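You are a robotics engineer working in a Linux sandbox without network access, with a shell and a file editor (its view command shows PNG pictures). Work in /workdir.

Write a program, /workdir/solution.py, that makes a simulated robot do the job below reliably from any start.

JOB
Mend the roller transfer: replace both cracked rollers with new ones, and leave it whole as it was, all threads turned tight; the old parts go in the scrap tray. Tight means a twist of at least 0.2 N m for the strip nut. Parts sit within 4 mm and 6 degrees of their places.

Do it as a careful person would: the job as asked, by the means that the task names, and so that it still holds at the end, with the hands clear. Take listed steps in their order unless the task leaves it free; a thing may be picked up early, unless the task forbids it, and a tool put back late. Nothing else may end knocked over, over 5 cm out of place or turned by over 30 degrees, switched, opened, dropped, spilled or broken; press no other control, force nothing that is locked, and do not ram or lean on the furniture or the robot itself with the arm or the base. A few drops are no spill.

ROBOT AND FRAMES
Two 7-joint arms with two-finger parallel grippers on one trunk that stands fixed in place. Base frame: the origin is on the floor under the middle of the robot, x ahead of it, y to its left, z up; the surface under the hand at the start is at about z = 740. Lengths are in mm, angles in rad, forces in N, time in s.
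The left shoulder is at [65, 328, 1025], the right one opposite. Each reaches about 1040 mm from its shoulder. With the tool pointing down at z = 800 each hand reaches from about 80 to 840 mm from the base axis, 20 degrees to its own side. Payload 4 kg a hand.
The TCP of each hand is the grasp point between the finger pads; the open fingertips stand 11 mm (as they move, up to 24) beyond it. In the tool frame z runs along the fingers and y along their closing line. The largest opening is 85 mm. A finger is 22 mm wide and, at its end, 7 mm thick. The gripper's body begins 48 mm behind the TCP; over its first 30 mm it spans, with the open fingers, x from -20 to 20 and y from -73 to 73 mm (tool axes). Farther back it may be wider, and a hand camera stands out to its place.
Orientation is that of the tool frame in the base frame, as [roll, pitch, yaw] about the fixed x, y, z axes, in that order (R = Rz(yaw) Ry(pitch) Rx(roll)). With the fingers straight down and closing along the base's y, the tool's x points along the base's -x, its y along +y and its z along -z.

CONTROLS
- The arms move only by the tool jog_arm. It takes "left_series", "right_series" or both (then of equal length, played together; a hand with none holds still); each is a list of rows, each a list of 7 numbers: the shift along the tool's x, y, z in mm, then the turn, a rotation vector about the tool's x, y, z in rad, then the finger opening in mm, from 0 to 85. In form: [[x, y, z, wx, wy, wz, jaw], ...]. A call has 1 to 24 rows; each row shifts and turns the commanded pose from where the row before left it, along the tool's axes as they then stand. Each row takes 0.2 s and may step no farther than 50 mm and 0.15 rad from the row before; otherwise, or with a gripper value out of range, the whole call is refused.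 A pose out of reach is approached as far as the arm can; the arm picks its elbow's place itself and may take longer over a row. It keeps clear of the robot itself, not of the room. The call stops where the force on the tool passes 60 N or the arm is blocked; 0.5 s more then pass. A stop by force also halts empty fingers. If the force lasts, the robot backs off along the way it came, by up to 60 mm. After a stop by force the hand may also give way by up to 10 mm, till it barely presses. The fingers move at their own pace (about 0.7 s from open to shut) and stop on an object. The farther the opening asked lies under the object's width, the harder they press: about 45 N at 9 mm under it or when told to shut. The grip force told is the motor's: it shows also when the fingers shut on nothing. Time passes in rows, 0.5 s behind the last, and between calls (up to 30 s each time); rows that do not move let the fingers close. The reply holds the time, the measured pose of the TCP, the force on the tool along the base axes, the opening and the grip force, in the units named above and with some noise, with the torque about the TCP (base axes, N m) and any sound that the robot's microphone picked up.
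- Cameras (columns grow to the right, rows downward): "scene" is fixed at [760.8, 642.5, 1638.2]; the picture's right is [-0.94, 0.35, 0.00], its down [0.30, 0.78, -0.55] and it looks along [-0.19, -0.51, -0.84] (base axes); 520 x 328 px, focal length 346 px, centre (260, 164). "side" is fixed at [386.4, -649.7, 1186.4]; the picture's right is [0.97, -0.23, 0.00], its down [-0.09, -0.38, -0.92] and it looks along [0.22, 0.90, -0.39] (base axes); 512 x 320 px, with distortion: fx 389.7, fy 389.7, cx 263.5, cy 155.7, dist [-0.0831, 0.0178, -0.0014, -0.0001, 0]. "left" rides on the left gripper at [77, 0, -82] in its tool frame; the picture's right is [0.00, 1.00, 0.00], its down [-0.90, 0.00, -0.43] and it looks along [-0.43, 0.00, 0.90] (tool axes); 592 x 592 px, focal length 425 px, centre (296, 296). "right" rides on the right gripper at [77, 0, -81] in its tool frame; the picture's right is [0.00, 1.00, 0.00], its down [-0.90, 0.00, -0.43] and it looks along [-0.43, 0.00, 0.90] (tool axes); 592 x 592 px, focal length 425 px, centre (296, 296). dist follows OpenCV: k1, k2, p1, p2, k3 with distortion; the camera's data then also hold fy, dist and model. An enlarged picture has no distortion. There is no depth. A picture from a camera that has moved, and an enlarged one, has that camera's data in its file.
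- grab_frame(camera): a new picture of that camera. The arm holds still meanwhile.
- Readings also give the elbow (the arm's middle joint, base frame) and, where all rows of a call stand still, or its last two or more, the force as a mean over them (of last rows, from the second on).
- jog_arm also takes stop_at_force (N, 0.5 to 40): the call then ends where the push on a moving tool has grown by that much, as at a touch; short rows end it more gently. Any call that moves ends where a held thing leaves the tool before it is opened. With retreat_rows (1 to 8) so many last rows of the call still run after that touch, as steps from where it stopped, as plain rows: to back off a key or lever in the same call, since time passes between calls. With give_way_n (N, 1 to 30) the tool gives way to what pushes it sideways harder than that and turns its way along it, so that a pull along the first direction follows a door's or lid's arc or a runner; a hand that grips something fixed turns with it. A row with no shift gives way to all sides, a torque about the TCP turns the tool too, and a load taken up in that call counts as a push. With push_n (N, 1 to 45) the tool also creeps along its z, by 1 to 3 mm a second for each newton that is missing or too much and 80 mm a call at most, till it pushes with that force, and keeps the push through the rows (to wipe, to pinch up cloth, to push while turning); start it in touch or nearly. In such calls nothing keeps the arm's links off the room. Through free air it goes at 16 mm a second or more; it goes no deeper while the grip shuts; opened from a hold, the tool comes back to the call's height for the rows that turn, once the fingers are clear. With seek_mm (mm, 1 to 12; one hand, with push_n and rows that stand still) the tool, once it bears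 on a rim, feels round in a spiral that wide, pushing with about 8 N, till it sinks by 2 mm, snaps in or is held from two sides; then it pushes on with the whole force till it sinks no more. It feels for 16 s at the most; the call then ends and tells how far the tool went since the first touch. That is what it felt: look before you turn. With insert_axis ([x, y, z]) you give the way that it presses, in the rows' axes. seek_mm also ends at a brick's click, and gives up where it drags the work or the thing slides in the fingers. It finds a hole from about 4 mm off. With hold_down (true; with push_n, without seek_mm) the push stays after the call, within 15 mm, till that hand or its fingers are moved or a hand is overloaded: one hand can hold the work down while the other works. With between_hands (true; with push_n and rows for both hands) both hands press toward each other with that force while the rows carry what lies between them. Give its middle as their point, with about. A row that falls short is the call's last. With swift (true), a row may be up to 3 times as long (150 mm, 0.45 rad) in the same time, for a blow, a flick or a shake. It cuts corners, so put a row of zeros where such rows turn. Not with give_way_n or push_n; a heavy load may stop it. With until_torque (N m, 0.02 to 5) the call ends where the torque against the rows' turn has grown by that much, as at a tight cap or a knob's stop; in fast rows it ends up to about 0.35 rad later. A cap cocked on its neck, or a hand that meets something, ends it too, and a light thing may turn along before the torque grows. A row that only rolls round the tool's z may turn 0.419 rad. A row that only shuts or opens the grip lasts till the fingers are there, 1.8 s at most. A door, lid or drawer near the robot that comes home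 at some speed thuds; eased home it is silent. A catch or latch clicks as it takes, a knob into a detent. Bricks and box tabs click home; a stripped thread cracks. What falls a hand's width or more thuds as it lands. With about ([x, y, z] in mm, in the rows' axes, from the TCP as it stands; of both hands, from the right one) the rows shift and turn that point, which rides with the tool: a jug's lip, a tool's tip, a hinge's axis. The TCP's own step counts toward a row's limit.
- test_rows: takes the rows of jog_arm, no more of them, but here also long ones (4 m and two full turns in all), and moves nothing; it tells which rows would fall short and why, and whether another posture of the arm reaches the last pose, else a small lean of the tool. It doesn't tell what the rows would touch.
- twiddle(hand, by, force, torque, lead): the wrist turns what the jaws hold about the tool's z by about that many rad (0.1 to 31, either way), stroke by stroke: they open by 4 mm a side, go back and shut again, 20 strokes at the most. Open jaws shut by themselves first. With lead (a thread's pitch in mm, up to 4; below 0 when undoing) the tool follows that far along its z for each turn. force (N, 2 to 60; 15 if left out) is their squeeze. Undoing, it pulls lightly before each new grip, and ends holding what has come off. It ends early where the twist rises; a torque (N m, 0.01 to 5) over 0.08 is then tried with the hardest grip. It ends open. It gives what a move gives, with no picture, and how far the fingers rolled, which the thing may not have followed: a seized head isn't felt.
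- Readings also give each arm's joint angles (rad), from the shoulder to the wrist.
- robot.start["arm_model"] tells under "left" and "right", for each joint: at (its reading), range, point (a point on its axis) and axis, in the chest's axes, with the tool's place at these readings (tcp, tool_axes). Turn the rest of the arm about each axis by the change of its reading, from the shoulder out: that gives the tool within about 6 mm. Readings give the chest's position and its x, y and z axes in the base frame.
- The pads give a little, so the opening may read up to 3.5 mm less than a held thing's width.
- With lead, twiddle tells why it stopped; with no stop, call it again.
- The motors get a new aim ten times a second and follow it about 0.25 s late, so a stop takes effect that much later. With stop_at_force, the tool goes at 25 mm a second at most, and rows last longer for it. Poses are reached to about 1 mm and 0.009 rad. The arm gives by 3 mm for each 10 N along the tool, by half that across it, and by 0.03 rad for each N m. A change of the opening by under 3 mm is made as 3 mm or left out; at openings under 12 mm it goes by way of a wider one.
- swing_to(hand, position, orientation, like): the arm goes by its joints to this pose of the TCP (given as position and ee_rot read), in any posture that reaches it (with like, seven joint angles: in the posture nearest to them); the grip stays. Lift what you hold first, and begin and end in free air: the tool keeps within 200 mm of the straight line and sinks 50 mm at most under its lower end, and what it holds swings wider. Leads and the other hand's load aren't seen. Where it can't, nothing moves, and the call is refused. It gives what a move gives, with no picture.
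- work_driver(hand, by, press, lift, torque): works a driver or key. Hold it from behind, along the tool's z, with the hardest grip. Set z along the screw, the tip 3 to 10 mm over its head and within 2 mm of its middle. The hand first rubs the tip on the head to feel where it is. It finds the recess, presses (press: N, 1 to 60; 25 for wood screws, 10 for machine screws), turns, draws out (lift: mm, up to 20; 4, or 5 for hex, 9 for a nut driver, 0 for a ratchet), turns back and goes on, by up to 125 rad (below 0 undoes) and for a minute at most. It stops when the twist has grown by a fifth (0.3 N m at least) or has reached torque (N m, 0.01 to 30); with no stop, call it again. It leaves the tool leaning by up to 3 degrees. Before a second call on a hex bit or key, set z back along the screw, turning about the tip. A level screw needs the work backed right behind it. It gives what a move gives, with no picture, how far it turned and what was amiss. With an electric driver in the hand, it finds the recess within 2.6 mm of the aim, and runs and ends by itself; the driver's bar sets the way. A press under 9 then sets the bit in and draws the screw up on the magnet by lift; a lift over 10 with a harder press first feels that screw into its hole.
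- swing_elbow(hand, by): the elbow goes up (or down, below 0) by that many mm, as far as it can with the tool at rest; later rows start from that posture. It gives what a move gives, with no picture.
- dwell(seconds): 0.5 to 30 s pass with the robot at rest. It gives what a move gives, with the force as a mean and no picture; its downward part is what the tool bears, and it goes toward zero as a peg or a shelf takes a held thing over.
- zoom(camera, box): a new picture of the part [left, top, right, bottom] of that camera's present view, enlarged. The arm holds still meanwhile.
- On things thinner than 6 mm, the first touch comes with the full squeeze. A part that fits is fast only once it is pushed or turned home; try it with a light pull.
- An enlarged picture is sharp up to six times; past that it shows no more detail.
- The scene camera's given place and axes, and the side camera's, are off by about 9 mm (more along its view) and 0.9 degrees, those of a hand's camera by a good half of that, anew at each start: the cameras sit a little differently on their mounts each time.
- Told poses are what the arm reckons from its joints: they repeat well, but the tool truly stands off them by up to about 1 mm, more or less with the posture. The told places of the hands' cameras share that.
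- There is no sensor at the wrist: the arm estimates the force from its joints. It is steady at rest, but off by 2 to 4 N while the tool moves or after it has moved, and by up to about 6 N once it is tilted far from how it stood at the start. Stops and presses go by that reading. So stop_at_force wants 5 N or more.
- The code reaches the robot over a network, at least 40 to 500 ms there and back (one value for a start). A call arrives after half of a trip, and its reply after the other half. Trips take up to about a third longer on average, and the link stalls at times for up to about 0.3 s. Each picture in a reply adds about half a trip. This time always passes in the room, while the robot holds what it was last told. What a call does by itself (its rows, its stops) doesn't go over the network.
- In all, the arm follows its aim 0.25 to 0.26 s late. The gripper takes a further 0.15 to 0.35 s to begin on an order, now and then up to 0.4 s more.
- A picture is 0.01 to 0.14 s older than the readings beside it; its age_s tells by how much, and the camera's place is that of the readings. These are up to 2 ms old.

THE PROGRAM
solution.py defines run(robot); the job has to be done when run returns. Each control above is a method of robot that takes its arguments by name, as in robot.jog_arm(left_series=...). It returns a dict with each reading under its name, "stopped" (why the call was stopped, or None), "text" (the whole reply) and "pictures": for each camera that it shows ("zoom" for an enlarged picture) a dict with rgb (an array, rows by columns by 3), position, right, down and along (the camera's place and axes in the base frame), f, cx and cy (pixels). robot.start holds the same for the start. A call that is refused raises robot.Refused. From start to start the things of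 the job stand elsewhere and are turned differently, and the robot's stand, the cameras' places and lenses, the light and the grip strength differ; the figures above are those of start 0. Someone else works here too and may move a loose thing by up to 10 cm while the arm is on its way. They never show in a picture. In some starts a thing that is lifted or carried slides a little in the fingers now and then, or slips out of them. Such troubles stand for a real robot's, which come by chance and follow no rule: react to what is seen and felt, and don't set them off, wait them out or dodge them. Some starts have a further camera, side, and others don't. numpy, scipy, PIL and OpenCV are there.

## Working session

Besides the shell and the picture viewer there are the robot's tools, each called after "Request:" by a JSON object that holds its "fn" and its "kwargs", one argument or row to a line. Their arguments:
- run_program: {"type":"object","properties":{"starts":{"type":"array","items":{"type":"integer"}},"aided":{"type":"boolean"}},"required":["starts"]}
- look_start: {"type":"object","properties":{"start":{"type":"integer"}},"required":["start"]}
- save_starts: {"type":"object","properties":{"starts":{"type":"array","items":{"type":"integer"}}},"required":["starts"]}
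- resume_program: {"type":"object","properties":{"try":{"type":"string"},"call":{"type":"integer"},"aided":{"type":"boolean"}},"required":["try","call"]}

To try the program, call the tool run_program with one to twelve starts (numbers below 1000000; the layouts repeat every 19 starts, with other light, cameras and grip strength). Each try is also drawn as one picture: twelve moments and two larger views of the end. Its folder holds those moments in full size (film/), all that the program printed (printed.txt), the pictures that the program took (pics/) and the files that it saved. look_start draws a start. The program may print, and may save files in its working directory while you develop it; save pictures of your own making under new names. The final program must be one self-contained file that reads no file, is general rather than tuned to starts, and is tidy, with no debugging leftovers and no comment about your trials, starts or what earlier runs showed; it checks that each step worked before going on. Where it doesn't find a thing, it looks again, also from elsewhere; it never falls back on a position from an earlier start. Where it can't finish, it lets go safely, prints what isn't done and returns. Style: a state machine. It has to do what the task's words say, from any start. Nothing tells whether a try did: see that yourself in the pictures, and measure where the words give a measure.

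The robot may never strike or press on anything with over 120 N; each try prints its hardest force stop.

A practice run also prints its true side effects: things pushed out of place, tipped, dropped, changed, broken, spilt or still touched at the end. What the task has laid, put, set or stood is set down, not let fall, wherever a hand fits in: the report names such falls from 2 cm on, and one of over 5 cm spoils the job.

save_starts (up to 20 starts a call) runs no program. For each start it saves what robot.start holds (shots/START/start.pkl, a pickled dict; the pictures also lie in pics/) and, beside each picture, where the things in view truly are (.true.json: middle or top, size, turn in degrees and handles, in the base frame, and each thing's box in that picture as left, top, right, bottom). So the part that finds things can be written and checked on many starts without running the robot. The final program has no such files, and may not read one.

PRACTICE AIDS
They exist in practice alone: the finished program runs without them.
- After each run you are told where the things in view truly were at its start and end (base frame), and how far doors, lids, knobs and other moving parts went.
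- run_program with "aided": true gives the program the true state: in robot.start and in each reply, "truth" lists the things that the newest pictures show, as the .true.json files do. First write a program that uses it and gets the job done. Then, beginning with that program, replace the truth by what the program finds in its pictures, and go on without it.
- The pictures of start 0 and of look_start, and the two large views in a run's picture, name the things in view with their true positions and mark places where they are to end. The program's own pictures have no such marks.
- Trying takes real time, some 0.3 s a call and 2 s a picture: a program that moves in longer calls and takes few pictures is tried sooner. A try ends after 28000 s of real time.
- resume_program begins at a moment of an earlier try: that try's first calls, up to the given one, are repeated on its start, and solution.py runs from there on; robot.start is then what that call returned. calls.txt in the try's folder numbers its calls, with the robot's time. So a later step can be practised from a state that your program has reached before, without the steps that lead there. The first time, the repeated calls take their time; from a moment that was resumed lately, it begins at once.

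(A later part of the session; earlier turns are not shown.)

```bash
cd /workdir && sed -n 1,380p src/f_job.py
```

```text
# ---------------------------------------------------------------- the job

def search_pattern(yaw):
    """Offsets (x, y, yaw) to try round a stud, the nearest first."""
    offsets = [(0, 0, 0), (0, 1.2, 0), (0, -1.2, 0)] + [(0, 0, turn * yaw) for turn in (1, -1, 2, -2) if yaw]
    for radius, count in ((1.6, 6), (3., 10)):
        offsets += [(radius * np.cos(a), radius * np.sin(a), 0) for a in np.arange(count) * 2 * np.pi / count]
    return offsets


# From how far over its seat a part is lowered, how high it may stay, and the offsets to try if it stays higher.
INSERTION = {NUT: (11, 4.2, search_pattern(0)),
             STRIP: (29, 2.4, search_pattern(0.012)),
             ROLLER: (24, 4.2, [(0, 0, 0), (1.5, 0, 0), (-1.5, 0, 0), (0, 2, 0), (0, -2, 0)])}


class Job:
    """The state machine. Each state does one step and returns the state that follows."""

    MOST_STEPS = 400
    TRIES = 8        # for one step on one part
    CARRY_Z = 88.    # over the table: the middle of a carried part
    DRAG = 22.       # how far a part is drawn at a time
    CLEAR_Z = 125.   # over the table: the TCP of an empty hand on its way

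    def __init__(self, robot):
        self.robot = robot
        readings = dict(robot.start)
        self.arms = [Arm(robot, side, readings) for side in ('left', 'right')]
        self.arm, self.part = None, None        # the arm at work, and the part it works on
        self.table, self.transfer = TABLE_GUESS, None
        self.tray, self.lane = None, None       # the scrap tray, and the best place in it
        self.front, self.clutter = None, None   # a plan of the table in front of the transfer, and what lies there
        sides = (-STRIP_X, STRIP_X)
        self.nuts = [Part(NUT, level([x, 0, NUT_Z]), 'seated') for x in sides]
        self.strips = [Part(STRIP, level([x, 0, STRIP_Z], np.pi / 2), 'seated') for x in sides]
        self.cracked, self.rollers = [], []

    @property
    def parts(self):
        return self.nuts + self.strips + self.cracked + self.rollers

    def run(self):
        state, failures = self.go_home, Counter()
        for _ in range(self.MOST_STEPS):
            try:
                state = state()
            except (Trouble, self.robot.Refused) as trouble:
                print(f'{state.__name__}: {trouble}')
                failures[state.__name__, self.part] += 1
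                state = self.back_off if max(failures.values()) < self.TRIES else None
            if state is None:
                break
        self.finish()

    def finish(self):
        """Sets down what may still be held, clears the hands and says how things stand."""
        try:
            if self.arm and self.arm.part:
                self.arm.feel(self.table - self.arm.pose.p[2])
                self.release(self.arm)
            self.back_off()
            self.use(None)
        except (Trouble, self.robot.Refused) as trouble:
            print(f'finish: {trouble}')
        done = {NUT: 'tight', STRIP: 'seated', ROLLER: 'seated', CRACKED: 'scrapped'}
        undone = [f'the {part} is {part.state}' for part in self.parts if part.state != done[part.kind]]
        if not self.cracked:
            print('Not done: no roller has been replaced.')
        else:
            print('Not done: ' + ', '.join(undone) + '.' if undone else 'The transfer is mended.')

    # --- states: getting ready, and choosing what to do

    def go_home(self):
        for arm in self.arms:
            arm.swing_home()
        return self.choose_step

    def choose_step(self):
        """Picks the next part to work on, and what to do with it."""
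        self.part = None
        if self.transfer is None:
            return self.find_the_transfer
        if not all(arm.transfer for arm in self.arms):
            return self.calibrate
        if self.tray is None:
            return self.find_the_tray
        steps = [(self.look_for_part, self.parts, ['lost'])]
        if (any(part.state != 'scrapped' for part in self.cracked)
                or any(part.state != 'seated' for part in self.rollers)
                or any(part.state == 'buried' for part in self.nuts)):
            steps += [(self.take_off_nut, self.nuts, ['seated', 'tight']),
                      (self.take_out, self.strips + self.cracked, ['seated']),
                      (self.fetch, self.cracked, ['lying']),
                      (self.uncover, self.nuts, ['buried'])]
        steps += [(self.fetch, self.rollers + self.strips[::-1], ['lying']),
                  (self.grip_nut, self.nuts, ['seated']),
                  (self.fetch, self.nuts[::-1], ['lying'])]
        for step, parts, states in steps:
            self.part = next((part for part in parts if part.state in states), None)
            if self.part:
                return step
        return self.inspect

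    def back_off(self):
        """After trouble: lays down what is held, or lifts the empty hand clear."""
        arm = self.arm
        if arm and arm.part:
            self.use(arm)
            return self.park
        if self.part:
            self.part.state = 'lost'
        if arm and arm.pose.p[2] < self.table + self.CLEAR_Z - 5:
            if arm.jaw == 0:
                arm.set_jaw(min(arm.read('width') + 10, OPEN))
            arm.feel(self.table + self.CLEAR_Z - arm.pose.p[2], 15)
        return self.choose_step

    def find_the_transfer(self):
        self.transfer = self.search_for(np.array([600., 0., 0.]), spot_transfer, measure_transfer)
        if self.transfer is None:
            raise Trouble('the transfer is not to be seen')
        return self.choose_step

    def calibrate(self):
        """Calibrates a hand's camera on the transfer, and sees which rollers are cracked."""
        arm = self.use(next(arm for arm in [self.arm] + self.arms if arm.transfer is None))
        view = self.calibrate_camera(arm)
        seats = [level([0, y, ROLLER_Z]) for y in SLOTS_Y]
        cracked = [seat for seat in seats if slot_colour(view, arm.transfer @ seat) == 'wood']
        if len(cracked) == 2:
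            self.cracked = [Part(CRACKED, seat, 'seated') for seat in cracked]
            self.rollers = [Part(ROLLER, seat, 'lost' if seat in cracked else 'seated') for seat in seats]
        elif not self.cracked:
            arm.transfer = None
            raise Trouble('it is not plain which two rollers are cracked')
        for part in self.parts:
            part.pose = self.transfer @ part.seat if part.state == 'seated' else None
        return self.choose_step

    def find_the_tray(self):
        self.locate_tray()
        return self.choose_step

    def look_for_part(self):
        """Sees what has become of a part."""
        part = self.part
        if part.kind is CRACKED and self.locate_tray() > sum(other.state == 'scrapped' for other in self.cracked):
            part.state = 'scrapped'
        elif not self.locate(part, self.arm if part.pose else None):
            if part.kind is not NUT or not self.over_transfer(part.pose.p, 40):
                raise Trouble(f'the {part} is not to be seen')
            part.state = 'buried'
        elif self.on_seat(part):
            part.state = 'seated'
        else:
            part.state = 'lying'
            if self.over_transfer(part.pose.p, 25):
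                return self.fetch if part.kind in (ROLLER, CRACKED) else self.lay_right
        return self.choose_step

    def inspect(self):
        """A last look at the rollers; the strips and nuts were each seen in their places."""
        view = self.overview(self.transfer.p, self.arm)
        self.part = next((part for part in self.rollers
                          if slot_colour(view, self.arm.transfer @ part.seat) != 'white'), None)
        if self.part:
            raise Trouble(f'the {self.part} does not show in its slot')
        return None

    # --- states: taking a part

    def take_off_nut(self):
        part, arm = self.part, self.worker(self.part)
        self.survey_front(arm)
        seat = self.seat_of(arm, part)
        lean, stroke = self.plan_strokes(arm, seat)
        grip = plain_grip(NUT, level(seat.p, arm.heading(seat.p) - stroke / 2).at_height(part.pose.p[2]), lean)
        self.reach_round(arm, NUT, grip)
        for _ in range(int((THREAD_TURNS + 3) * 2 * np.pi / stroke)):
            poses = arm.spin(arm.aim, seat.p, stroke, 0.44)
            end = poses[-1]
            if arm.play([(pose, 0) for pose in poses + [end, end.raised(5)]], swift=True):
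                raise Trouble(f'the {part} does not turn')
            if arm.pose.p[2] > end.p[2] + 2:
                arm.move(end)
                on_stud = arm.pose
                arm.note_hold(part, grasp(NUT, lean).inverse())
                if not arm.feel(14, 12):
                    self.note_seat(arm, on_stud)
                    return self.park
                arm.forget()
            self.turn_back(arm, end, end.turned(-stroke, seat.p), seat.p, -stroke)
        raise Trouble(f'the {part} does not come off')

    def take_out(self):
        """Lifts a strip or a roller out of its seat."""
        part = self.part
        if part.kind is CRACKED:
            self.locate_tray()
        else:
            self.survey_front(self.worker(part))
        arm = self.worker(part)
        pose = arm.facing(arm.transfer @ part.seat)
        lean = self.lean(arm, part.kind, [pose] + self.goals(arm, part))
        if lean is None:
            return self.lay_right
        gripped = self.take(arm, plain_grip(part.kind, pose, lean))
        if part.kind is STRIP:
            self.note_seat(arm, gripped)
        else:
            for nut in self.nuts:
                nut.state = 'lost' if nut.state == 'buried' else nut.state
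        return self.scrap if part.kind is CRACKED else self.park

    def uncover(self):
        """Turns to the roller that lies nearest over a buried nut."""
        nut = self.part
        seated = [part for part in self.rollers if part.state == 'seated']
        if not seated:
            raise Trouble(f'the {nut} is not to be had')
        self.part = min(seated, key=lambda part: spacing(part.pose.p, nut.pose.p))
        return self.take_out

    def fetch(self):
        """Takes a lying part in a grip that will also do where it is to go."""
        part, kind = self.part, self.part.kind
        if kind is CRACKED:
            self.locate_tray()
        if not self.locate(part, self.worker(part)):
            raise Trouble(f'the {part} is not to be seen')
        if part.tipped:
            return self.tip_over
        arm = self.worker(part)
        pose = self.frame(arm, kind, part.pose)
        lean = self.lean(arm, kind, [pose] + self.goals(arm, part))
        if lean is None or not part.upright:
            return self.lay_right
        grip = plain_grip(kind, pose, lean)
        if part.misses(grip.tool) > 1 or self.relief().shortfall(grip.tool, kind.width, grip.opening) > 2:
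            return self.lay_right
        self.take(arm, grip)
        return self.scrap if kind is CRACKED else self.insert

    def lay_right(self):
        """Takes a part that lies awkwardly, in the best grip that there is room for."""
        part, kind, relief = self.part, self.part.kind, self.relief()
        scrapper, choices = self.worker(part) if kind is CRACKED else None, []
        for grip, cost in righting_grips(kind, part.pose):
            shortfall = relief.shortfall(grip.tool, kind.width, grip.opening)
            cost += 0.05 * shortfall + 0.5 * part.misses(grip.tool)
            choices += [(cost + spacing(arm.shoulder, part.pose.p) / 2000 - 0.3 * (arm is scrapper), arm, grip, shortfall)
                        for arm in self.arms if shortfall < kind.tip + 2.5 and arm.can_come_down_to(grip.tool)]
        if not choices:
            return self.drag_clear
        _, arm, grip, shortfall = min(choices, key=lambda choice: choice[0])
        self.survey_front(arm)
        self.take(arm, grip, shortfall)
        arm.move(arm.aim.raised(self.CARRY_Z - 29), step=20)
        if arm is scrapper and arm.can_come_down_to(arm.tool_for(arm.facing(self.lane))):
            return self.scrap
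        return self.park

    def drag_clear(self):
        """Makes room round a part by drawing it away from what is near."""
        part, relief = self.part, self.relief()
        if part.kind is NUT and self.over_transfer(part.pose.p, -15) and self.covering(part):
            part.state = 'buried'
            return self.choose_step
        shift = min((rot(UP * yaw)[:, 0] * self.DRAG for yaw in np.arange(16) * np.pi / 8),
                    key=lambda way: sum(relief.crowding(part.kind, part.pose.moved(t * way)) for t in (0.5, 1)))
        if not self.draw(part.pose.p + UP * part.kind.rest, shift, range(4)):
            raise Trouble(f'there is no room for the fingers round the {part}')
        return self.look_for_part

    def tip_over(self):
        """Tips a strip from its side onto its face by drawing its upper edge to where the table is free."""
        pose = level(self.part.pose.p, self.part.pose.yaw)
        aside = (7.5, 6.3, 8.7)[len(self.part.bad_grips) % 3]
        for side in (pose, pose.turned(np.pi)):
            beside = side.at([[x, y, 0] for x in range(-145, 146, 10) for y in (0, 12, 24)])
            free = pose.p[2] < self.table + 11 and self.relief().heights(beside).max() <= self.table
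            if free and self.draw(side.at([0, aside, 7]), side.R[:, 1] * self.DRAG, (1, 3)):
                return self.look_for_part
        return self.lay_right

    # --- states: putting the held part somewhere

    def park(self):
        """Lays the held part on the table in front of the transfer."""
        place = self.free_place(self.arm)
        try:
            self.set_down(self.arm, place, slack=10)
        except Trouble:
            self.clutter |= np.linalg.norm(place.local(self.front.points), axis=-1) < 20
            raise
        self.part.state = 'lying'
        return self.choose_step

    def scrap(self):
        arm = self.arm
        for _ in range(3):
            self.carry(arm, arm.facing(self.lane).at_height(self.table + self.CARRY_Z))
            seen = measure_tray(arm.look(), self.tray, least=0.45)
            if seen and spacing(seen.p, self.tray.p) < 6:
                self.set_down(arm, arm.facing(self.lane), slack=30)
                return self.look_for_part
            self.locate_tray(arm)
        raise Trouble('the scrap tray does not stay where it was seen')

    def insert(self):
        """Lowers the held part into its seat; where it meets something, tries a little aside."""
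        arm, part = self.arm, self.part
        seat, (above, slack, offsets) = self.goals(arm, part)[0], INSERTION[part.kind]
        self.carry(arm, seat.raised(above + 4))
        for x, y, yaw in offsets:
            arm.measure_hold()
            arm.settle(arm.tool_for(seat.nudged([x, y, above, 0, 0, yaw])))
            gap = self.lower(arm, seat)
            if not -3 < gap < slack:
                arm.move(arm.tool_for(seat.raised(above + 4)), step=10)
                if gap < 0:
                    raise Trouble(f'the {part} sinks deeper than its place')
            elif part.kind is NUT:
                arm.forget()
                return self.screw_on
            else:
                self.release(arm)
                return self.look_for_part
        raise Trouble(f'the {part} does not go into its place')

    def grip_nut(self):
        """Takes hold of a nut that sits loose on its stud."""
        part, arm = self.part, self.worker(self.part)
        lean, stroke = self.plan_strokes(arm, self.seat_of(arm, part))
        part.pose = self.goals(arm, part)[0].at_height(part.pose.p[2])
        self.reach_round(arm, NUT, plain_grip(NUT, part.pose, lean))
        return self.screw_on

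    def screw_on(self):
        """Turns the gripped nut, which sits on its stud, until it is tight."""
        arm, part = self.arm, self.part
        seat = self.seat_of(arm, part)
        lean, stroke = self.plan_strokes(arm, seat)
        nut, turned, stalled = level(part.pose.p, tool_yaw(arm.aim.R)), 0., False
        while not (stalled and self.tighten(arm, nut.p)):
            push = 1.5 if turned < 2.5 * np.pi and not stalled else 0.
            if stalled:
                stalled = False
            else:
                limit = {'until_torque': 0.3} if nut.p[2] < seat.p[2] + 3.5 else {}
                poses = arm.spin(arm.aim.raised(-push), nut.p, -stroke, 0.145)
                stalled = arm.play([(pose, 0) for pose in poses], **limit) or nut.p[2] < seat.p[2] + 0.1
            angle = (nut.yaw - tool_yaw(arm.aim.R) + 0.5) % (2 * np.pi) - 0.5
            turned += max(angle, 0.1)
            if turned > (THREAD_TURNS + 4) * 2 * np.pi:
                raise Trouble(f'the {part} does not get tight')
            nut = nut.at_height(max(nut.p[2] - THREAD_LEAD * angle / (2 * np.pi), seat.p[2]))
            self.turn_back(arm, arm.aim.raised(push), nut @ grasp(NUT, lean), nut.p, angle)
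        arm.set_jaw(NUT.opening)
        arm.move(arm.aim.raised(30))
        return self.check_nut

    def check_nut(self):
        """Looks whether the tight nut is down on its strip; if not, it comes off again."""
        part, seat = self.part, self.arm.transfer @ self.part.seat
        if not self.locate(part, self.arm) or not self.on_seat(part):
            raise Trouble(f'the {part} does not show on its stud')
        if part.pose.p[2] > seat.p[2] + 3.5:
            return self.take_off_nut
        part.state = 'tight'
        return self.choose_step

    # --- the hands

    def arm_for(self, point):
        return min(self.arms, key=lambda arm: spacing(arm.shoulder, point))
```

```bash
cd /workdir && sed -n 380,760p src/f_job.py
```

```text
        return min(self.arms, key=lambda arm: spacing(arm.shoulder, point))

    def worker(self, part):
        """The arm that brings a part where it is to go."""
        if part.kind is CRACKED:
            return self.arm_for(self.tray.p)
        return self.arm_for(part.pose.p if part.kind is ROLLER else self.transfer.at(part.seat.p))

    def use(self, arm):
        """Clears the other arm out of this one's way, and straightens out a cramped one."""
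        last = self.arm
        if last and (last.stuck or not last.part and (last is not arm or last.cramped)):
            last.rise(self.table + self.CLEAR_Z, self.table + 200)
            last.swing_home()
        self.arm = arm
        return arm

    def frame(self, arm, kind, pose):
        """The level pose by which an arm takes a part."""
        return arm.facing(level(pose.p, self.transfer.yaw if kind is NUT else pose.yaw))

    def goals(self, arm, part):
        """The poses that the hand has to bring a part to."""
        if part.kind is CRACKED:
            return [arm.facing(self.lane)]
        seat = self.seat_of(arm, part)
        if part.kind is NUT:
            return self.stroke_poses(arm, seat, self.plan_strokes(arm, seat)[1])
        return [arm.facing(seat)]

    def lean(self, arm, kind, poses):
        carried = [pose.at_height(max(pose.p[2], self.table + self.CARRY_Z)) for pose in poses]
        return arm.lean_for(kind, poses + carried)

    # --- looking

    def calibrate_camera(self, arm):
        """Looks at the transfer from several sides; returns the view from straight above."""
        middle = self.transfer.at([0, 0, STRIP_Z])
        views = []
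        for turn, lean, distance in ((0, 0.45, 310), (1.3, 0.7, 270), (1.3, 0, 260), (0, 0, 250),
                                     (-1.3, 0, 260), (-1.3, 0.7, 270), (0, 0.45, 220)):
            pose = arm.viewpoint(middle, distance, arm.heading(middle) + turn, lean)
            arm.travel(pose, self.table + self.CLEAR_Z, jaw=OPEN)
            views.append(arm.look())
        sigma = [10, 10, 12, 1e-4, 1e-4, 0.05]
        rough = fit(views[:1], self.transfer, transfer_model, 'green', sigma, (24, 16, 8, 4, 2))
        found, mount = fit_mount(views, rough.pose, CAMERA_MOUNT)
        if found.support < 0.8:
            raise Trouble(f'the views of the {arm.side} camera do not agree')
        arm.mount, arm.transfer = mount, found.pose
        self.transfer, self.table = found.pose, found.pose.p[2]
        tops = self.transfer.at([[[x, y, ROLLER_Z + 13] for x in range(-40, 41, 5)] for y in SLOTS_Y])
        colours = np.median(views[0].colours(tops), 1)
        gain = 200 / np.median(colours[np.argsort(colours[:, 2])[3:]], 0)
        arm.gain = arm.gain * gain
        views[0].rgb *= gain
        return views[0]

    def overview(self, point, arm=None):
        """A view down on a point of the table, from high up."""
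        arm = self.use(arm or self.arm_for(point))
        pose = arm.viewpoint(np.array([point[0], point[1], self.table]), 380, 0, 0.3)
        arm.travel(pose, self.table + self.CLEAR_Z, jaw=None if arm.part else OPEN)
        return arm.look()

    def search(self, near, find, arm=None):
        """Looks the table over, beginning at a point, until find(view, point) gives something."""
        middle = near if self.transfer is None else self.transfer.p
        grid = [(middle[0] + x, middle[1] + y) for x in (20, -170) for y in (-480, -240, 0, 240, 480)]
        first = (np.clip(near[0], middle[0] - 170, middle[0] + 60), near[1])
        for x, y in [first] + sorted(grid, key=lambda point: spacing(point, near)):
            point = np.array([x, y, self.table])
            found = find(self.overview(point, arm), point)
            if found is not None:
                return found
        return None

    def search_for(self, near, spot_it, measure_it, arm=None):
        """Searches for a big thing, and measures it once it is in the middle of the view."""
        def find(view, point):
            for _ in range(3):
                rough = next(iter(spot_it(view, point)), None)
                if rough is None:
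                    break
                if spacing(rough.p, point) < 50:
                    return measure_it(view, rough)
                point = rough.p
                view = self.overview(point, arm)
            return None

        return self.search(near, find, arm)

    def beside_transfer(self, arm):
        """The table beyond the transfer's end, on an arm's side."""
        return self.transfer.p + [0, 300 * np.sign(arm.shoulder[1]), 0]

    def locate_tray(self, arm=None):
        """Finds the tray and the best place in it; returns how many rollers lie in it."""
        def measure(view, rough):
            pose = measure_tray(view, rough)
            return pose and (pose, *look_into_tray(view, pose))

        near = self.tray.p if self.tray else self.beside_transfer(self.arms[0])
        found = self.search_for(near, spot_tray, measure, arm)
        if found is None:
            raise Trouble('the scrap tray is not to be seen')
        self.tray, count, self.lane = found
        return count

    def is_another(self, view, part, pose):
        """Whether what a view shows at a pose is known to be another part."""
        if part.kind is CRACKED and (abs(self.tray.local(pose.p)[:2]) < [100, 70]).all():
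            return True
        others = [other.pose for other in self.placed_parts() if other.kind is part.kind]
        if part.kind is NUT:
            return any(spacing(other.p, slide_to_height(view, pose, other.p[2]).p) < 12 for other in others)
        same = [40, 0.65 * part.kind.width, 0.8 * part.kind.width]
        return any(np.linalg.norm(level(other.p, other.yaw).local(pose.p) / same) < 1 for other in others)

    def candidates(self, view, part, near, radius):
        """Rough poses of what may be the part, the likeliest first."""
        if part.kind is NUT:
            fits = [Fit(pose, 1.) for pose in spot_nuts(view, near, radius)]
        else:
            fits = [measure_bar([view], part.kind, rough, self.table)
                    for rough in spot_bars(view, part.kind, near, radius)]
        fits.sort(key=lambda found: (-min(found.support, 0.7), spacing(found.pose.p, near)))
        return [pose for pose, support in fits if support > 0.4 and not self.is_another(view, part, pose)]

    def close_view(self, arm, kind, frame, tilted):
        """A view of a part from just over it, or from the side that is open to view and easy to reach."""
        def cost(pose):
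            sight = frame.p + np.linspace(20, 60, 9)[:, None] * unit(pose.at(arm.mount.p) - frame.p)
            hidden = (self.relief().heights(sight) > sight[:, 2] - 10).any()
            return abs(np.linalg.norm(arm.to_wrist(pose)) - 520) + 220 * hidden

        hover = grasp(kind, 0.3).raised(125)
        poses = [frame @ Pose([0, 0, 0], rot([side * 0.55 * tilted, 0, 0])) @ hover for side in (1, -1)]
        arm.travel(arm.within_reach(min(poses, key=cost)), self.table + self.CLEAR_Z, jaw=OPEN)
        return arm.look()

    def look_closely(self, part, guess, arm=None):
        """Measures a part from above and from one side, near where it is thought to lie; None if it is not there."""
        kind, tilted = part.kind, False
        for _ in range(4):
            arm = self.use(arm if arm and spacing(arm.shoulder, guess.p) < 800 else self.arm_for(guess.p))
            frame = self.frame(arm, kind, guess)
            first = self.close_view(arm, kind, frame, tilted)
            seen, support = (None, 0.) if kind is NUT else measure_bar([first], kind, frame, self.table)
            if support < 0.75 or self.is_another(first, part, seen):
                seen = next(iter(self.candidates(first, part, frame.p, 200)), None)
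            if seen is None and tilted:
                return None
            guess, tilted = seen or guess, tilted or seen is None
            if seen and spacing(seen.p, frame.p) < 20:
                break
        if kind is NUT:
            first = arm.zoom(first, guess.p, 24)
        found = measure_part([first], kind, guess, self.table)
        if kind is not NUT or found.support < 0.96:
            guess = found.pose if found.support > 0.5 else guess
            second = self.close_view(arm, kind, self.frame(arm, kind, guess), not tilted)
            second = arm.zoom(second, guess.p, 24) if kind is NUT else second
            both = measure_part([first, second], kind, guess, self.table)
            found = both if both.support > 0.5 or found.support < 0.8 else found
        return found.pose if found.support > 0.5 and not self.is_another(first, part, found.pose) else None

    def locate(self, part, arm):
        """Looks for a part where it was last, or else all over the table; tells whether it was found."""
        def find(view, point):
            roughs = self.candidates(view, part, point + UP * part.kind.rest, 320)[:2]
            return next(filter(None, (self.look_closely(part, rough) for rough in roughs)), None)

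        pose, near = None, self.beside_transfer(self.arms[1])
        if part.pose:
            near = part.pose.p
            landed = min(near[2], self.relief().heights(near) + part.kind.rest)
            pose = self.look_closely(part, part.pose.at_height(landed), arm)
        pose = pose or self.search(near, find)
        if pose:
            part.pose = pose.at_height(max(pose.p[2], self.table + part.kind.rest))
        return pose is not None

    # --- what is known of the scene

    def placed_parts(self):
        """The parts with a known place, but for the one that is worked on."""
        return [part for part in self.parts if part is not self.part and part.state not in ('lost', 'scrapped')]

    def relief(self):
        relief = Relief(self.table)
        relief.add_box(self.transfer.raised(PLATE_TOP), 84, 174)
        relief.add_box(self.tray.raised(TRAY_RIM), 100, 70)
        for x in (-STRIP_X, STRIP_X):
            relief.add_box(self.transfer @ level([x, 0, WALL_TOP]), 6, 148)
            for y, top in ((-133, DOWEL_TOP), (0, STUD_TOP), (133, DOWEL_TOP)):
                relief.add_box(self.transfer @ level([x, y, top]), 2, 2)
        for part in self.placed_parts():
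            relief.add_part(part)
        return relief

    def over_transfer(self, point, margin):
        return (abs(self.transfer.local(point)[:2]) < np.array([80, 175]) + margin).all()

    def covering(self, nut):
        """Whether a seated roller lies over a nut, or close beside it."""
        return any(part.state == 'seated' and abs(part.pose.local(nut.pose.p)[1]) < 50 and part.pose.p[2] > nut.pose.p[2]
                   for part in self.cracked + self.rollers)

    def seat_of(self, arm, part):
        seat = arm.transfer @ part.seat
        return seat if part.felt_seat is None else seat.moved((part.felt_seat - seat.p) * [1, 1, 0])

    def note_seat(self, arm, tool):
        """Keeps where the held part was while the tool stood at a pose and the part still sat on its stud."""
        if arm.measure_hold() and spacing((tool @ arm.hold).p, arm.transfer.at(arm.part.seat.p)) < 3:
            arm.part.felt_seat = (tool @ arm.hold).p

    def on_seat(self, part):
        """Whether a part was seen in its place, or a nut anywhere on its stud."""
        seat = self.arm.transfer @ part.seat
        x, y, z = seat.local(part.pose.p)
        if part.kind is NUT:
            return np.hypot(x, y) < 3 and -5 < z < 14 and part.pose.R[2, 2] > 0.97
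        askew = np.linalg.norm(np.cross(part.pose.R[:, 0], seat.R[:, 0]))
        return np.hypot(x, y) < 4 and abs(z) < 4.5 and askew < 0.06 and part.upright

    def survey_front(self, arm):
        """Sees what lies on the table in front of the transfer, other than the part that is worked on."""
        middle = self.transfer.at([-170, 0, 0])
        self.front = Plan(self.overview(middle, arm), level(middle, self.transfer.yaw), 340)
        own = Relief(self.table)
        own.add_part(self.part, padding=12)
        clutter = self.front.seen & ~self.front.mask('wood') & (own.heights(self.front.points) <= self.table)
        self.clutter = cv2.morphologyEx(clutter.astype(np.uint8), cv2.MORPH_OPEN, np.ones((3, 3))) > 0

    def free_place(self, arm):
        """Where the held part can lie in front of the transfer, with room for the hand."""
        kind, side, relief = self.part.kind, np.sign(self.part.seat.p[0]), self.relief()
        wanted = arm.transfer.at([-238, -45 * side, 0] if kind is NUT else [-165 + 20 * side, 0, 0])
        rolls = kind in (ROLLER, CRACKED)   # these are laid so that they cannot roll toward the table's edge
        box = [(0, 0, kind.length + (25 if rolls else 12), kind.opening / 2 + 13)]
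        taken = self.clutter | (relief.heights(self.front.points) > self.table)
        points = self.front.points.reshape(-1, 3) + UP * kind.rest

        def suits(tool):
            return (all(arm.can_come_down_to(tool.moved([x, 0, 0])) for x in (-10, 10))
                    and relief.shortfall(tool, kind.width, kind.width) < 8)

        choices = []
        for yaw in self.transfer.yaw + np.arange(0, 4, 2 if rolls else 1) * np.pi / 2:
            costs = (np.linalg.norm(self.front.points - wanted, axis=-1) + 20 * abs(wrap(yaw - arm.heading(wanted)))
                     + 2e4 * self.front.share(taken, box, yaw)
                     + 1000 * (1 - self.front.share(self.front.seen, box, yaw))).ravel()
            cells = np.argsort(costs)[:12000:15]
            cell = next((cell for cell in cells if suits(arm.tool_for(level(points[cell], yaw)))), None)
            if cell is not None:
                choices.append((costs[cell], level(points[cell], yaw)))
        if not choices:
            raise Trouble(f'there is no place within reach for the {self.part}')
        return min(choices, key=lambda choice: choice[0])[1]

    # --- handling

    def reach_round(self, arm, kind, grip, shortfall=0.):
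        """Brings the open fingers down round a part and shuts them."""
        self.use(arm).travel(grip.tool.raised(28), self.table + self.CLEAR_Z, jaw=grip.opening)
        if arm.feel(-28) and arm.pose.p[2] > grip.tool.p[2] + shortfall + 3:
            raise Trouble(f'the fingers met something on their way to the {kind.name}')
        arm.set_jaw(0)
        if not arm.grips(kind):
            raise Trouble(f'the fingers did not get hold of the {kind.name}')

    def take(self, arm, grip, shortfall=0.):
        """Grips the part and lifts it free; returns where the tool gripped it."""
        part = self.part
        part.bad_grips.append(grip.tool)
        self.reach_round(arm, part.kind, grip, shortfall)
        gripped = arm.pose
        arm.note_hold(part, grip.tool.at_height(gripped.p[2]).inverse() @ grip.frame)
        if arm.feel(29, 25):
            arm.forget()
            raise Trouble(f'the {part} does not come free')
        part.bad_grips.clear()
        return gripped

    def draw(self, point, shift, quarter_turns):
        """Presses the shut fingertips on a point of the part and draws it along; tells whether there was room."""
        part, relief, choices = self.part, self.relief(), []
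        for turn, lean in product(quarter_turns, (0, 0.3, -0.3)):
            axes = tool_axes(np.arctan2(shift[1], shift[0]) + turn * np.pi / 2, lean)
            tool = Pose(point - FINGER_REACH * axes[:, 2], axes)
            shortfall = max(relief.shortfall(tool.moved(t * shift), 0, 0) for t in (0, 0.5, 1))
            if shortfall < 3 and not part.misses(tool):
                choices += [(shortfall + 3 * abs(lean) + turn % 2 + spacing(arm.shoulder, point) / 500, arm, tool)
                            for arm in self.arms if arm.can_come_down_to(tool)]
        if not choices:
            return False
        _, arm, tool = min(choices, key=lambda choice: choice[0])
        part.bad_grips.append(tool)
        self.use(arm).travel(tool.raised(20), self.table + self.CLEAR_Z, jaw=0)
        arm.settle(tool.raised(12))
        if not arm.feel(-17):
            raise Trouble(f'the fingertips did not meet the {part}')
        pressed = arm.aim.raised(-3)
        arm.play([(pose, 0) for pose in [pressed] + arm.line(pressed, pressed.moved(shift), 3.)], stop_at_force=20)
        arm.move(arm.aim.raised(20))
        part.pose, part.state = part.pose.moved(0.7 * shift), 'lost'
        return True

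    def carry(self, arm, pose):
        arm.travel(arm.tool_for(pose), arm.tool_for(pose.at_height(self.table + self.CARRY_Z)).p[2])

    def lower(self, arm, pose):
        """Lowers the held part till it touches; returns how far over a pose it stays."""
        arm.feel(pose.p[2] - 4 - (arm.pose @ arm.hold).p[2])
        return (arm.pose @ arm.hold).p[2] - pose.p[2]

    def release(self, arm):
        arm.forget()
        arm.set_jaw(arm.read('width') + 10)
        back = arm.aim.nudged([0, 0, -14, 0, 0, 0])
        arm.move(back, back.raised(20), step=10)

    def set_down(self, arm, pose, slack):
        self.carry(arm, pose.raised(slack + 14))
        if self.lower(arm, pose) > slack:
            arm.move(arm.aim.raised(20))
            raise Trouble(f'something is in the way under the {arm.part}')
        self.release(arm)

    # --- turning a nut

    def stroke_poses(self, arm, seat, stroke):
        """A nut on top of its thread, at the start, in the middle and at the end of a stroke."""
        top = seat.p + UP * THREAD_LEAD * THREAD_TURNS
        return [level(top, arm.heading(top) + side * stroke / 2) for side in (1, 0, -1)]

    def plan_strokes(self, arm, seat):
        """The lean and the widest stroke with which an arm can turn a nut."""
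        for stroke, most_lean in ((1.5 * np.pi, 0.01), (0.75 * np.pi, 0.31), (0.5 * np.pi, 1)):
            lean = self.lean(arm, NUT, self.stroke_poses(arm, seat, stroke))
            if lean is not None and lean < most_lean:
                return lean, stroke
        raise Trouble('a nut is out of reach')

    def turn_back(self, arm, end, start, about, angle):
        """Opens at a stroke's end, turns the empty fingers round the nut by an angle and shuts them at start."""
        poses = [start.turned(-angle * t, about) for t in np.linspace(1, 0, int(abs(angle) / 0.44) + 2)]
        poses = arm.line(end, poses[0]) + poses[1:] + [start]
        arm.play([(end, 0), (end, NUT.opening)] + [(pose, NUT.opening) for pose in poses] + [(start, 0)], swift=True)
        if not arm.grips(NUT):
            raise Trouble('the fingers have lost the nut')

    def tighten(self, arm, about):
        """Turns the nut on in small steps. It is tight once its corners force the squeezing fingers apart."""
        widths, twists = [], []
        for _ in range(28):
            arm.play([(pose, 0) for pose in arm.spin(arm.aim, about, -0.05, 0.1)])
            widths.append(arm.read('width'))
            twists.append(arm.read('moment')[2])
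            flats = min(widths[-8:])
            if flats < NUT_FLATS + 0.6 and widths[-1] > flats + 0.55 and max(twists[-3:]) > 0.3:
                return True
        return False


def run(robot):
    Job(robot).run()
```

```bash
cd /workdir && cat src/d_parts.py src/c_fit.py
```

```text
# ---------------------------------------------------------------- the parts, and finding them in a view

# length: from its middle to its end; width: across the grip; opening: of the fingers round it;
# rest: its middle over what it lies on; tip: how far under its middle the fingertips should go.
Kind = namedtuple('Kind', 'name colour model length width opening rest tip')
NUT = Kind('nut', 'brass', nut_model, 13., 25., 38., 7.5, 4.)
STRIP = Kind('strip', 'green', strip_model, 145., 14., 28., 6., 4.)
ROLLER = Kind('white roller', 'white', roller_model, 60., 26., 37., 13., 6.)
CRACKED = Kind('cracked roller', 'brown', roller_model, 60., 26., 37., 13., 6.)


class Part:
    """A part and its seat in the transfer.

    Its state is 'seated', 'tight' (a nut), 'held', 'lying' (off the transfer),
    'lost' (to be looked for), 'buried' (under the rollers) or 'scrapped'.
    """

    def __init__(self, kind, seat, state):
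        self.kind, self.seat, self.state = kind, seat, state
        self.pose = None        # where it was last known to be
        self.felt_seat = None   # where its seat was felt to be as it came off
        self.bad_grips = []     # tool poses that did not get hold of it

    def __str__(self):
        return f'{self.kind.name} (x {self.seat.p[0]:+.0f}, y {self.seat.p[1]:+.0f})'

    @property
    def upright(self):
        return self.pose.R[2, 2] > (0.96 if self.kind is NUT else 0.995)

    @property
    def tipped(self):
        return self.kind is STRIP and abs(self.pose.R[2, 2]) < 0.5

    def misses(self, tool):
        """How often a grip like this one has failed."""
        return sum(np.linalg.norm(bad.twist_to(tool) / [8, 8, 8, 0.25, 0.25, 0.25]) < 1 for bad in self.bad_grips)


def slide_to_height(view, pose, z):
    """The pose at another height that shows in the same place of the picture."""
    way = pose.p - view.camera.p
    return pose.moved(way * (z - pose.p[2]) / way[2])


def spot_nuts(view, near, radius):
    """Where brass of a nut's size shows, as if it lay at a point's height; nuts that touch show apart."""
    plan = Plan(view, level(near), radius)
    brass = cv2.morphologyEx(plan.mask('brass').astype(np.uint8), cv2.MORPH_CLOSE, np.ones((5, 5)))
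    _, blobs, stats, _ = cv2.connectedComponentsWithStats(cv2.morphologyEx(brass, cv2.MORPH_OPEN, np.ones((3, 3))))
    short = np.hypot(stats[:, cv2.CC_STAT_WIDTH], stats[:, cv2.CC_STAT_HEIGHT]) * Plan.CELL < 95
    share = cv2.GaussianBlur(short[blobs].astype(np.float32), (0, 0), 3.)
    peaks = plan.points[(share > 0.42) & (share == cv2.dilate(share, np.ones((9, 9))))]
    return [level(peak) for i, peak in enumerate(peaks) if all(spacing(peak, other) > 8 for other in peaks[:i])]


def spot_bars(view, kind, near, radius):
    """Where something of a strip's or a roller's colour and shape shows, as if it lay at a point's height."""
    inside = [(0, 0, kind.length - 2, 0.4 * kind.width)]
    beside = [(0, s * (kind.width / 2 + 10), kind.length, 3) for s in (1, -1)]
    beyond = [(s * (kind.length + 12), 0, 10, kind.width / 2 + 4) for s in (1, -1)]
    return Plan(view, level(near), radius).matches(kind.colour, inside, beside + beyond)


def measure_nut(views, guess, table):
    """Fits a nut, whichever way up and however high it lies."""
    tilts = [(0, 0), (0, 0.26), (np.pi, 0), (np.pi, 0.26)]
    tilts += [(tilt, yaw) for tilt in (0.75, np.pi / 2, 2.4) for yaw in np.arange(12) * np.pi / 6]
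    heights = [guess.p[2]] + [table + z for z in (12, 40, 64) if abs(table + z - guess.p[2]) > 10]
    guesses = [guess] + [slide_to_height(views[0], Pose(guess.p, rot(UP * yaw) @ rot([0, tilt, 0])), z)
                         for tilt, yaw in tilts for z in heights]
    return best_fit(views, guesses, nut_model, NUT.colour, [5, 5, 15, 0.3, 0.3, 0.3], 0.96, (table + 4.5, table + 95))


def measure_bar(views, kind, guess, table):
    """Fits a strip or a roller that lies on the table or on something that stands there."""
    heights = [guess.p[2]] + [table + kind.rest + z for z in (0, 15, 32, 50)]
    guesses = [slide_to_height(views[0], level(guess.p, guess.yaw), z).nudged([0, 0, 0, 0, pitch, 0])
               for pitch in (0, 0.25, -0.25) for z in heights]
    sigma, bounds = [8, 8, 12, 1e-4, 0.1, 0.08], (table + kind.rest - 12, table + 88)
    found = best_fit(views, guesses, kind.model, kind.colour, sigma, 0.93, bounds)
    if kind is STRIP and found.support < 0.85:
        tipped = best_fit(views, [found.pose] + guesses[:2], tipped_strip_model, kind.colour, sigma, 0.93, bounds)
        if tipped.support > found.support + 0.1:
            return Fit(tipped.pose.nudged([0, 0, 0, np.pi / 2, 0, 0]), tipped.support)
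    return found


def measure_part(views, kind, guess, table):
    return measure_nut(views, guess, table) if kind is NUT else measure_bar(views, kind, guess, table)


def spot_transfer(view, near):
    """Rough poses of the transfer, known by its two green strips."""
    top = STRIP_Z + STRIP.rest
    strips = [(x, 0, 6, 145) for x in (-STRIP_X, STRIP_X)]
    beside = [(x + aside, 0, 8, 145) for x in (-STRIP_X, STRIP_X) for aside in (-21, 21)]
    found = Plan(view, level(near + UP * top), 320).matches('green', strips, beside, least=0.3)
    return [pose.raised(-top) for pose in found]


def measure_transfer(view, guess):
    found = fit([view], guess, transfer_model, 'green', [10, 10, 12, 1e-4, 1e-4, 0.05])
    return level(found.pose.p, wrap(found.pose.yaw, np.pi)) if found.support > 0.7 else None


def spot_tray(view, near):
    round_it = [(0, y, 100, 8) for y in (-82, 82)] + [(x, 0, 8, 70) for x in (-112, 112)]
    found = Plan(view, level(near + UP * TRAY_RIM), 320).matches('red', [(0, 0, 98, 68)], round_it, least=0.3)
    return [pose.raised(-TRAY_RIM) for pose in found]


def measure_tray(view, guess, least=0.6):
    found = fit([view], guess, tray_model, 'red', [15, 15, 1, 1e-4, 1e-4, 0.1])
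    return level(found.pose.p, found.pose.yaw) if found.support > least else None


def look_into_tray(view, tray):
    """How many cracked rollers lie in the tray, and where another one has most room."""
    plan = Plan(view, tray.raised(TRAY_FLOOR + CRACKED.rest), 110)
    x, y, _ = np.moveaxis(plan.origin.local(plan.points), -1, 0)
    roller = plan.mask('wood') & (abs(x) < 97) & (abs(y) < 67)
    count = int(roller.sum() * Plan.CELL ** 2 / (2 * CRACKED.length * CRACKED.width) + 0.6)
    lane = min((-24, 24), key=lambda lane: (roller & (abs(x) < 60) & (abs(y - lane) < 28)).sum())
    return count, plan.origin @ level([0, lane, 0])


def slot_colour(view, seat):
    """'white' or 'wood' for the roller in a slot, None if it shows none."""
    points = seat.at([[x, y, 12] for x in range(-50, 51, 4) for y in (-4, 0, 4)])
    rgb = view.colours(points)[view.sees(points)]
    return next((name for name in ('white', 'wood') if len(rgb) > 20 and is_colour(name, rgb).mean() > 0.5), None)


# ---------------------------------------------------------------- grips, and room for them

# frame: what counts as the part's pose while it is held; the part is laid down with this frame level.
Grip = namedtuple('Grip', 'tool opening frame')


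def grasp(kind, lean):
    """The tool's pose in the axes of a part that it holds, the fingers clear of what the part lies on."""
    axes = tool_axes(0, lean)
    tip = min(kind.tip, kind.rest - 2 - FINGER_HALF * abs(np.sin(lean)))
    return Pose(axes[:, 2] * (tip / np.cos(lean) - FINGER_REACH), axes)


def plain_grip(kind, pose, lean):
    return Grip(pose @ grasp(kind, lean), kind.opening, pose)


def ways_to_right_nut(pose):
    """Tool axes to take a nut with and to lay it down with, and a cost for the tilt that is left."""
    head, leans = pose.R[:, 2], np.arange(-0.4, 0.95, 0.1)
    for turn in np.arange(8) * np.pi / 4:
        for lean in (-0.4, 0, 0.3, 0.6, 0.9):
            axes = tool_axes(np.arctan2(head[1], head[0]) + turn, lean)
            costs = [np.arccos(np.clip(tool_axes(0, end)[2] @ axes.T @ head, -1, 1)) + 0.2 * abs(end - 0.2)
                     for end in leans]
            skew = abs(np.sin(2 * turn)) * np.hypot(*head[:2])
            yield axes, tool_axes(0, leans[np.argmin(costs)]), min(costs) + skew + 0.2 * abs(lean)


def ways_to_right_bar(pose, rolls):
    """The same for a strip or a roller."""
    for turn, roll, lean in product((0, np.pi), rolls, (0, 0.3, 0.6)):
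        along = rot(UP * pose.yaw) @ rot([0, -np.arcsin(pose.R[2, 0]), 0]) @ rot(UP * turn) @ rot([roll, 0, 0])
        yield along @ tool_axes(0, lean), tool_axes(0, lean), 0.4 * lean + abs(roll)


def righting_grips(kind, pose):
    """Grips on a part however it lies, each with a cost."""
    middle = pose.at(UP * 2.5) if kind is NUT else pose.p
    rolls = [0] if kind is STRIP else [0, 0.3, -0.3]
    shares = [0, 0.3, -0.3, 0.55, -0.55] + ([0.82, -0.82] if kind in (ROLLER, CRACKED) else [])
    for axes, end, cost in ways_to_right_nut(pose) if kind is NUT else ways_to_right_bar(pose, rolls):
        along = rot(UP * tool_yaw(axes))[:, 0] if kind is NUT else pose.R[:, 0]
        deep = Pose(middle + axes[:, 2] * (kind.tip - FINGER_REACH), axes)
        for share, narrower in product(shares, (0, 6)):
            tool = deep.moved(along * share * kind.length)
            grip = Grip(tool, kind.opening - narrower, Pose(pose.p, axes @ end.T))
            yield grip, cost + 0.4 * abs(share) + 0.02 * narrower


def hand_outline(width, opening):
    """Points on the underside of a hand whose fingers close from an opening to a width, in the tool's axes."""
    sections = ((0, 7, 11), (18, 10, 11), (30, 19, 14), (48, 31, 20), (88, 54, 20))   # behind, out, across
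    fingers = [(x, side * y, FINGER_REACH - behind) for behind, out, across in sections for side in (1, -1)
               for x in np.linspace(-across, across, 5) for y in np.linspace(width / 2, opening / 2 + out, 4)]
    camera = [(x, y, -80) for x in (67, 103) for y in (-18, 18)]
    return np.array(fingers + camera)


class Relief:
    """The heights of known things: each is a rectangle, padded all round by a radius."""

    def __init__(self, table):
        self.table, self.solids = table, []

    def add(self, pose, length, width, radius=2.):
        self.solids.append((level(pose.p, pose.yaw), pose.R[2, 0], np.array([length, width]), radius))

    def add_box(self, top, length, width):
        self.add(top.raised(-2), length, width)

    def add_part(self, part, padding=0.):
        if part.kind is STRIP:
            self.add(part.pose.raised(4), STRIP.length - 2, 5, 2 + padding)
        elif part.kind is NUT:
            self.add(level(part.pose.p), 5, 5, 8 + padding)
        else:
            self.add(part.pose, part.kind.length, 0, part.kind.rest + padding)

    def heights(self, points):
        tops = np.full(points.shape[:-1], self.table)
        for pose, slope, size, radius in self.solids:
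            local = pose.local(points)[..., :2]
            rise = radius ** 2 - ((abs(local) - size).clip(0) ** 2).sum(-1)
            top = pose.p[2] + slope * local[..., 0] + np.sqrt(rise.clip(0))
            tops = np.where(rise > 0, np.maximum(tops, top), tops)
        return tops

    def crowding(self, kind, pose):
        """How much stands round a part; what is near counts most."""
        size = np.array([kind.length, kind.width / 2])
        local = Plan.grid(kind.length + 35)[::2, ::2].reshape(-1, 3)
        gaps = np.linalg.norm((abs(local[:, :2]) - size).clip(0), axis=1)
        local, gaps = local[gaps < 35], gaps[gaps < 35]
        rises = self.heights(level(pose.p, pose.yaw).at(local)) - (pose.p[2] - kind.rest) - 2
        return float(np.sqrt(rises.clip(0)) @ np.exp(-gaps / 8))

    def shortfall(self, tool, width, opening):
        """How far over a pose a hand that comes down will meet something."""
        points = tool.at(hand_outline(width, opening))
        return max(0., float((self.heights(points) - points[:, 2]).max()))


# ---------------------------------------------------------------- models and their fit
# A model gives, for an eye in the thing's own axes, the edges that show from there:
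# an array of (point, direction along the edge, direction out of the thing).

def straight(start, end, outward, count):
    start, end = np.array(start, float), np.array(end, float)
    points = start + (np.arange(count)[:, None] + 0.5) / count * (end - start)
    return np.stack(np.broadcast_arrays(points, unit(end - start), np.array(outward, float)), 1)


def circle(centre, radius, count, flats=None):
    """A ring about z, round or with flats; a radius below zero makes it a hole's."""
    angles = (np.arange(count) + 0.5) * 2 * np.pi / count
    aside = wrap(angles, 2 * np.pi / flats) if flats else np.zeros(count)
    outward = np.stack([np.cos(angles - aside), np.sin(angles - aside), np.zeros(count)], 1)
    along = np.cross(UP, outward)
    return np.stack([centre + radius * (outward + np.tan(aside)[:, None] * along), along, outward], 1)


def rectangle(length, width, z, corner, counts):
    return np.concatenate(
        [straight([corner - length, s * width, z], [length - corner, s * width, z], [0, s, 0], counts[0]) for s in (1, -1)]
        + [straight([s * length, corner - width, z], [s * length, width - corner, z], [s, 0, 0], counts[1]) for s in (1, -1)])


def placed(pose, edges):
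    edges = edges @ pose.R.T
    edges[:, 0] += pose.p
    return edges


def cylinder(eye, radius, low, high, counts, ends=True, flats=None):
    """The outline of a cylinder about z and the rims of its side; with ends, all round the nearer end."""
    edges = []
    if np.hypot(*eye[:2]) > 1.2 * radius:
        spread = np.arccos(radius / np.hypot(*eye[:2]))
        for angle in np.arctan2(eye[1], eye[0]) + np.array([-spread, spread]):
            outward = np.array([np.cos(angle), np.sin(angle), 0])
            edges.append(straight(radius * outward + UP * low, radius * outward + UP * high, outward, counts[0]))
    for z, sign in ((low, -1), (high, 1)):
        rim = circle(UP * z, radius, counts[1], flats)
        facing = (unit(eye - rim[:, 0]) * rim[:, 2]).sum(1) > 0.1
        rim[facing, 2] = UP * sign
        edges.append(rim if ends and sign * (eye[2] - z) > 0 else rim[facing])
    return np.concatenate(edges)


def strip_model(eye):
    return np.concatenate([rectangle(145, 7, 6, 2, (72, 6)), circle([0, 0, 6], -3.3, 20)]
                          + [circle([x, 0, 6], -3.3, 12) for x in (-133, 133)])


def tipped_strip_model(eye):
    return rectangle(145, 6, 7, 2, (48, 8))


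def transfer_model(eye):
    strip = strip_model(eye)
    strip = strip[abs(strip[:, 0, 0]) > 22]
    return np.concatenate([placed(level([x, 0, STRIP_Z], np.pi / 2), strip) for x in (-STRIP_X, STRIP_X)])


def roller_model(eye):
    lying = Pose([0, 0, 0], rot([0, np.pi / 2, 0]))
    return placed(lying, cylinder(lying.local(eye), 13, -59.5, 59.5, (24, 36), ends=False))


def nut_model(eye):
    sideways = np.hypot(*unit(eye)[:2])
    edges = [cylinder(eye, 12.63, -2.5, 7.5, (int(2 + 8 * sideways ** 4), 48), flats=12)]
    if abs(eye[2]) > 0.3 * np.linalg.norm(eye):
        edges.append(circle(UP * 7.5 * np.sign(eye[2]), -3.2, 20))
    if eye[2] < 0.3 * np.linalg.norm(eye):
        edges.append(cylinder(eye, 7.9, -7.5, -2.5, (2, 24)))
    return np.concatenate(edges)


def tray_model(eye):
    return rectangle(100, 70, TRAY_RIM, 18, (24, 16))


Fit = namedtuple('Fit', 'pose support')


def twist_rows(pose, points, slopes):
    return np.hstack([slopes @ pose.R, np.cross(points - pose.p, slopes) @ pose.R])


def compare(view, pose, model, contrast, span):
    """How far a model's edges lie from the picture's, how that changes as they move, and their weights."""
    edges = placed(pose, model(pose.local(view.camera.p)))
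    edges = edges[view.sees(edges[:, 0])]
    if not len(edges):
        return np.zeros((0, 3)), np.zeros((0, 3)), np.zeros(0), np.zeros(0)
    points = edges[:, 0]
    found, normal, strength = view.find_edges(contrast, points, edges[:, 1], edges[:, 2], span)

    def misses(shift):
        return ((view.project(points + shift) - found) * normal).sum(1) / view.detail

    slopes = np.stack([misses(0.05 * axis) - misses(-0.05 * axis) for axis in np.eye(3)], 1) / 0.1
    return points, slopes, misses(0.), np.clip(strength / 4 - 1, 0, 1)


def robust_step(rows, misses, weights, strayed, sigma, span):
    """The change that best removes the misses, heeding outliers little and staying near the guess."""
    sigma = np.array(sigma, float)
    step = np.zeros(len(sigma))
    for scale in span / np.array([1, 2, 3, 4, 4]):
        weighted = rows.T * (4 * weights / (1 + ((misses + rows @ step) / scale) ** 2) ** 2)
        step = -np.linalg.solve(weighted @ rows + np.diag(sigma ** -2), weighted @ misses + strayed / sigma ** 2)
    return step


def fit(views, guess, model, contrast, sigma, spans=(16, 10, 6, 3, 2, 2)):
    """Moves a model onto its edges; the support is the share of them that were found."""
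    pose, support = guess, 0.
    for span in spans:
        points, slopes, misses, weights = map(np.concatenate, zip(
            *[compare(view, pose, model, contrast, span) for view in views]))
        if len(points) < 20:
            return Fit(guess, 0.)
        rows = twist_rows(pose, points, slopes)
        step = robust_step(rows, misses, weights, guess.twist_to(pose), sigma, span)
        pose = pose.nudged(step)
        support = float(np.mean(weights * (abs(misses + rows @ step) < 1.2)))
    return Fit(pose, support)


def colour_share(view, pose, model, colour):
    """The share of a model's edges that have a colour just inside them."""
    edges = placed(pose, model(pose.local(view.camera.p)))
    inner = edges[:, 0] - 2.5 * edges[:, 2]
    inner = inner[view.sees(inner)]
    return float(is_colour(colour, view.colours(inner)).mean()) if len(inner) else 0.


def best_fit(views, guesses, model, colour, sigma, good, heights=(0., np.inf)):
    """Of the fits from several guesses, the best that has the thing's colour; a good one ends the search."""
    best = Fit(guesses[0], 0.)
    for guess in guesses:
        pose, support = fit(views, guess, model, colour, sigma)
        support *= min(1., max(colour_share(view, pose, model, colour) for view in views) / 0.5)
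        if support > best.support and heights[0] < pose.p[2] < heights[1]:
            best = Fit(pose, support)
        if best.support >= good:
            break
    return best


def fit_mount(views, transfer, mount):
    """Finds a camera's place on its hand together with the transfer's, from views of the transfer."""
    sigma = [10, 10, 10, 1e-4, 1e-4, 0.03, 4, 4, 8, 0.01, 0.01, 0.01]
    guess, support = transfer, 0.
    for span in (16, 12, 8, 4, 3, 2, 2):
        blocks = []
        for view in views:
            view.camera = view.tool @ mount
            points, slopes, misses, weights = compare(view, transfer, transfer_model, 'green', span)
            rows = np.hstack([twist_rows(transfer, points, slopes), -twist_rows(view.camera, points, slopes)])
            blocks.append((rows, misses, weights))
        rows, misses, weights = map(np.concatenate, zip(*blocks))
        strayed = np.r_[guess.twist_to(transfer), CAMERA_MOUNT.twist_to(mount)]
        step = robust_step(rows, misses, weights, strayed, sigma, span)
        transfer, mount = transfer.nudged(step[:6]), mount.nudged(step[6:])
        support = float(np.mean(weights * (abs(misses + rows @ step) < 1.2)))
    return Fit(level(transfer.p, transfer.yaw), support), mount
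```

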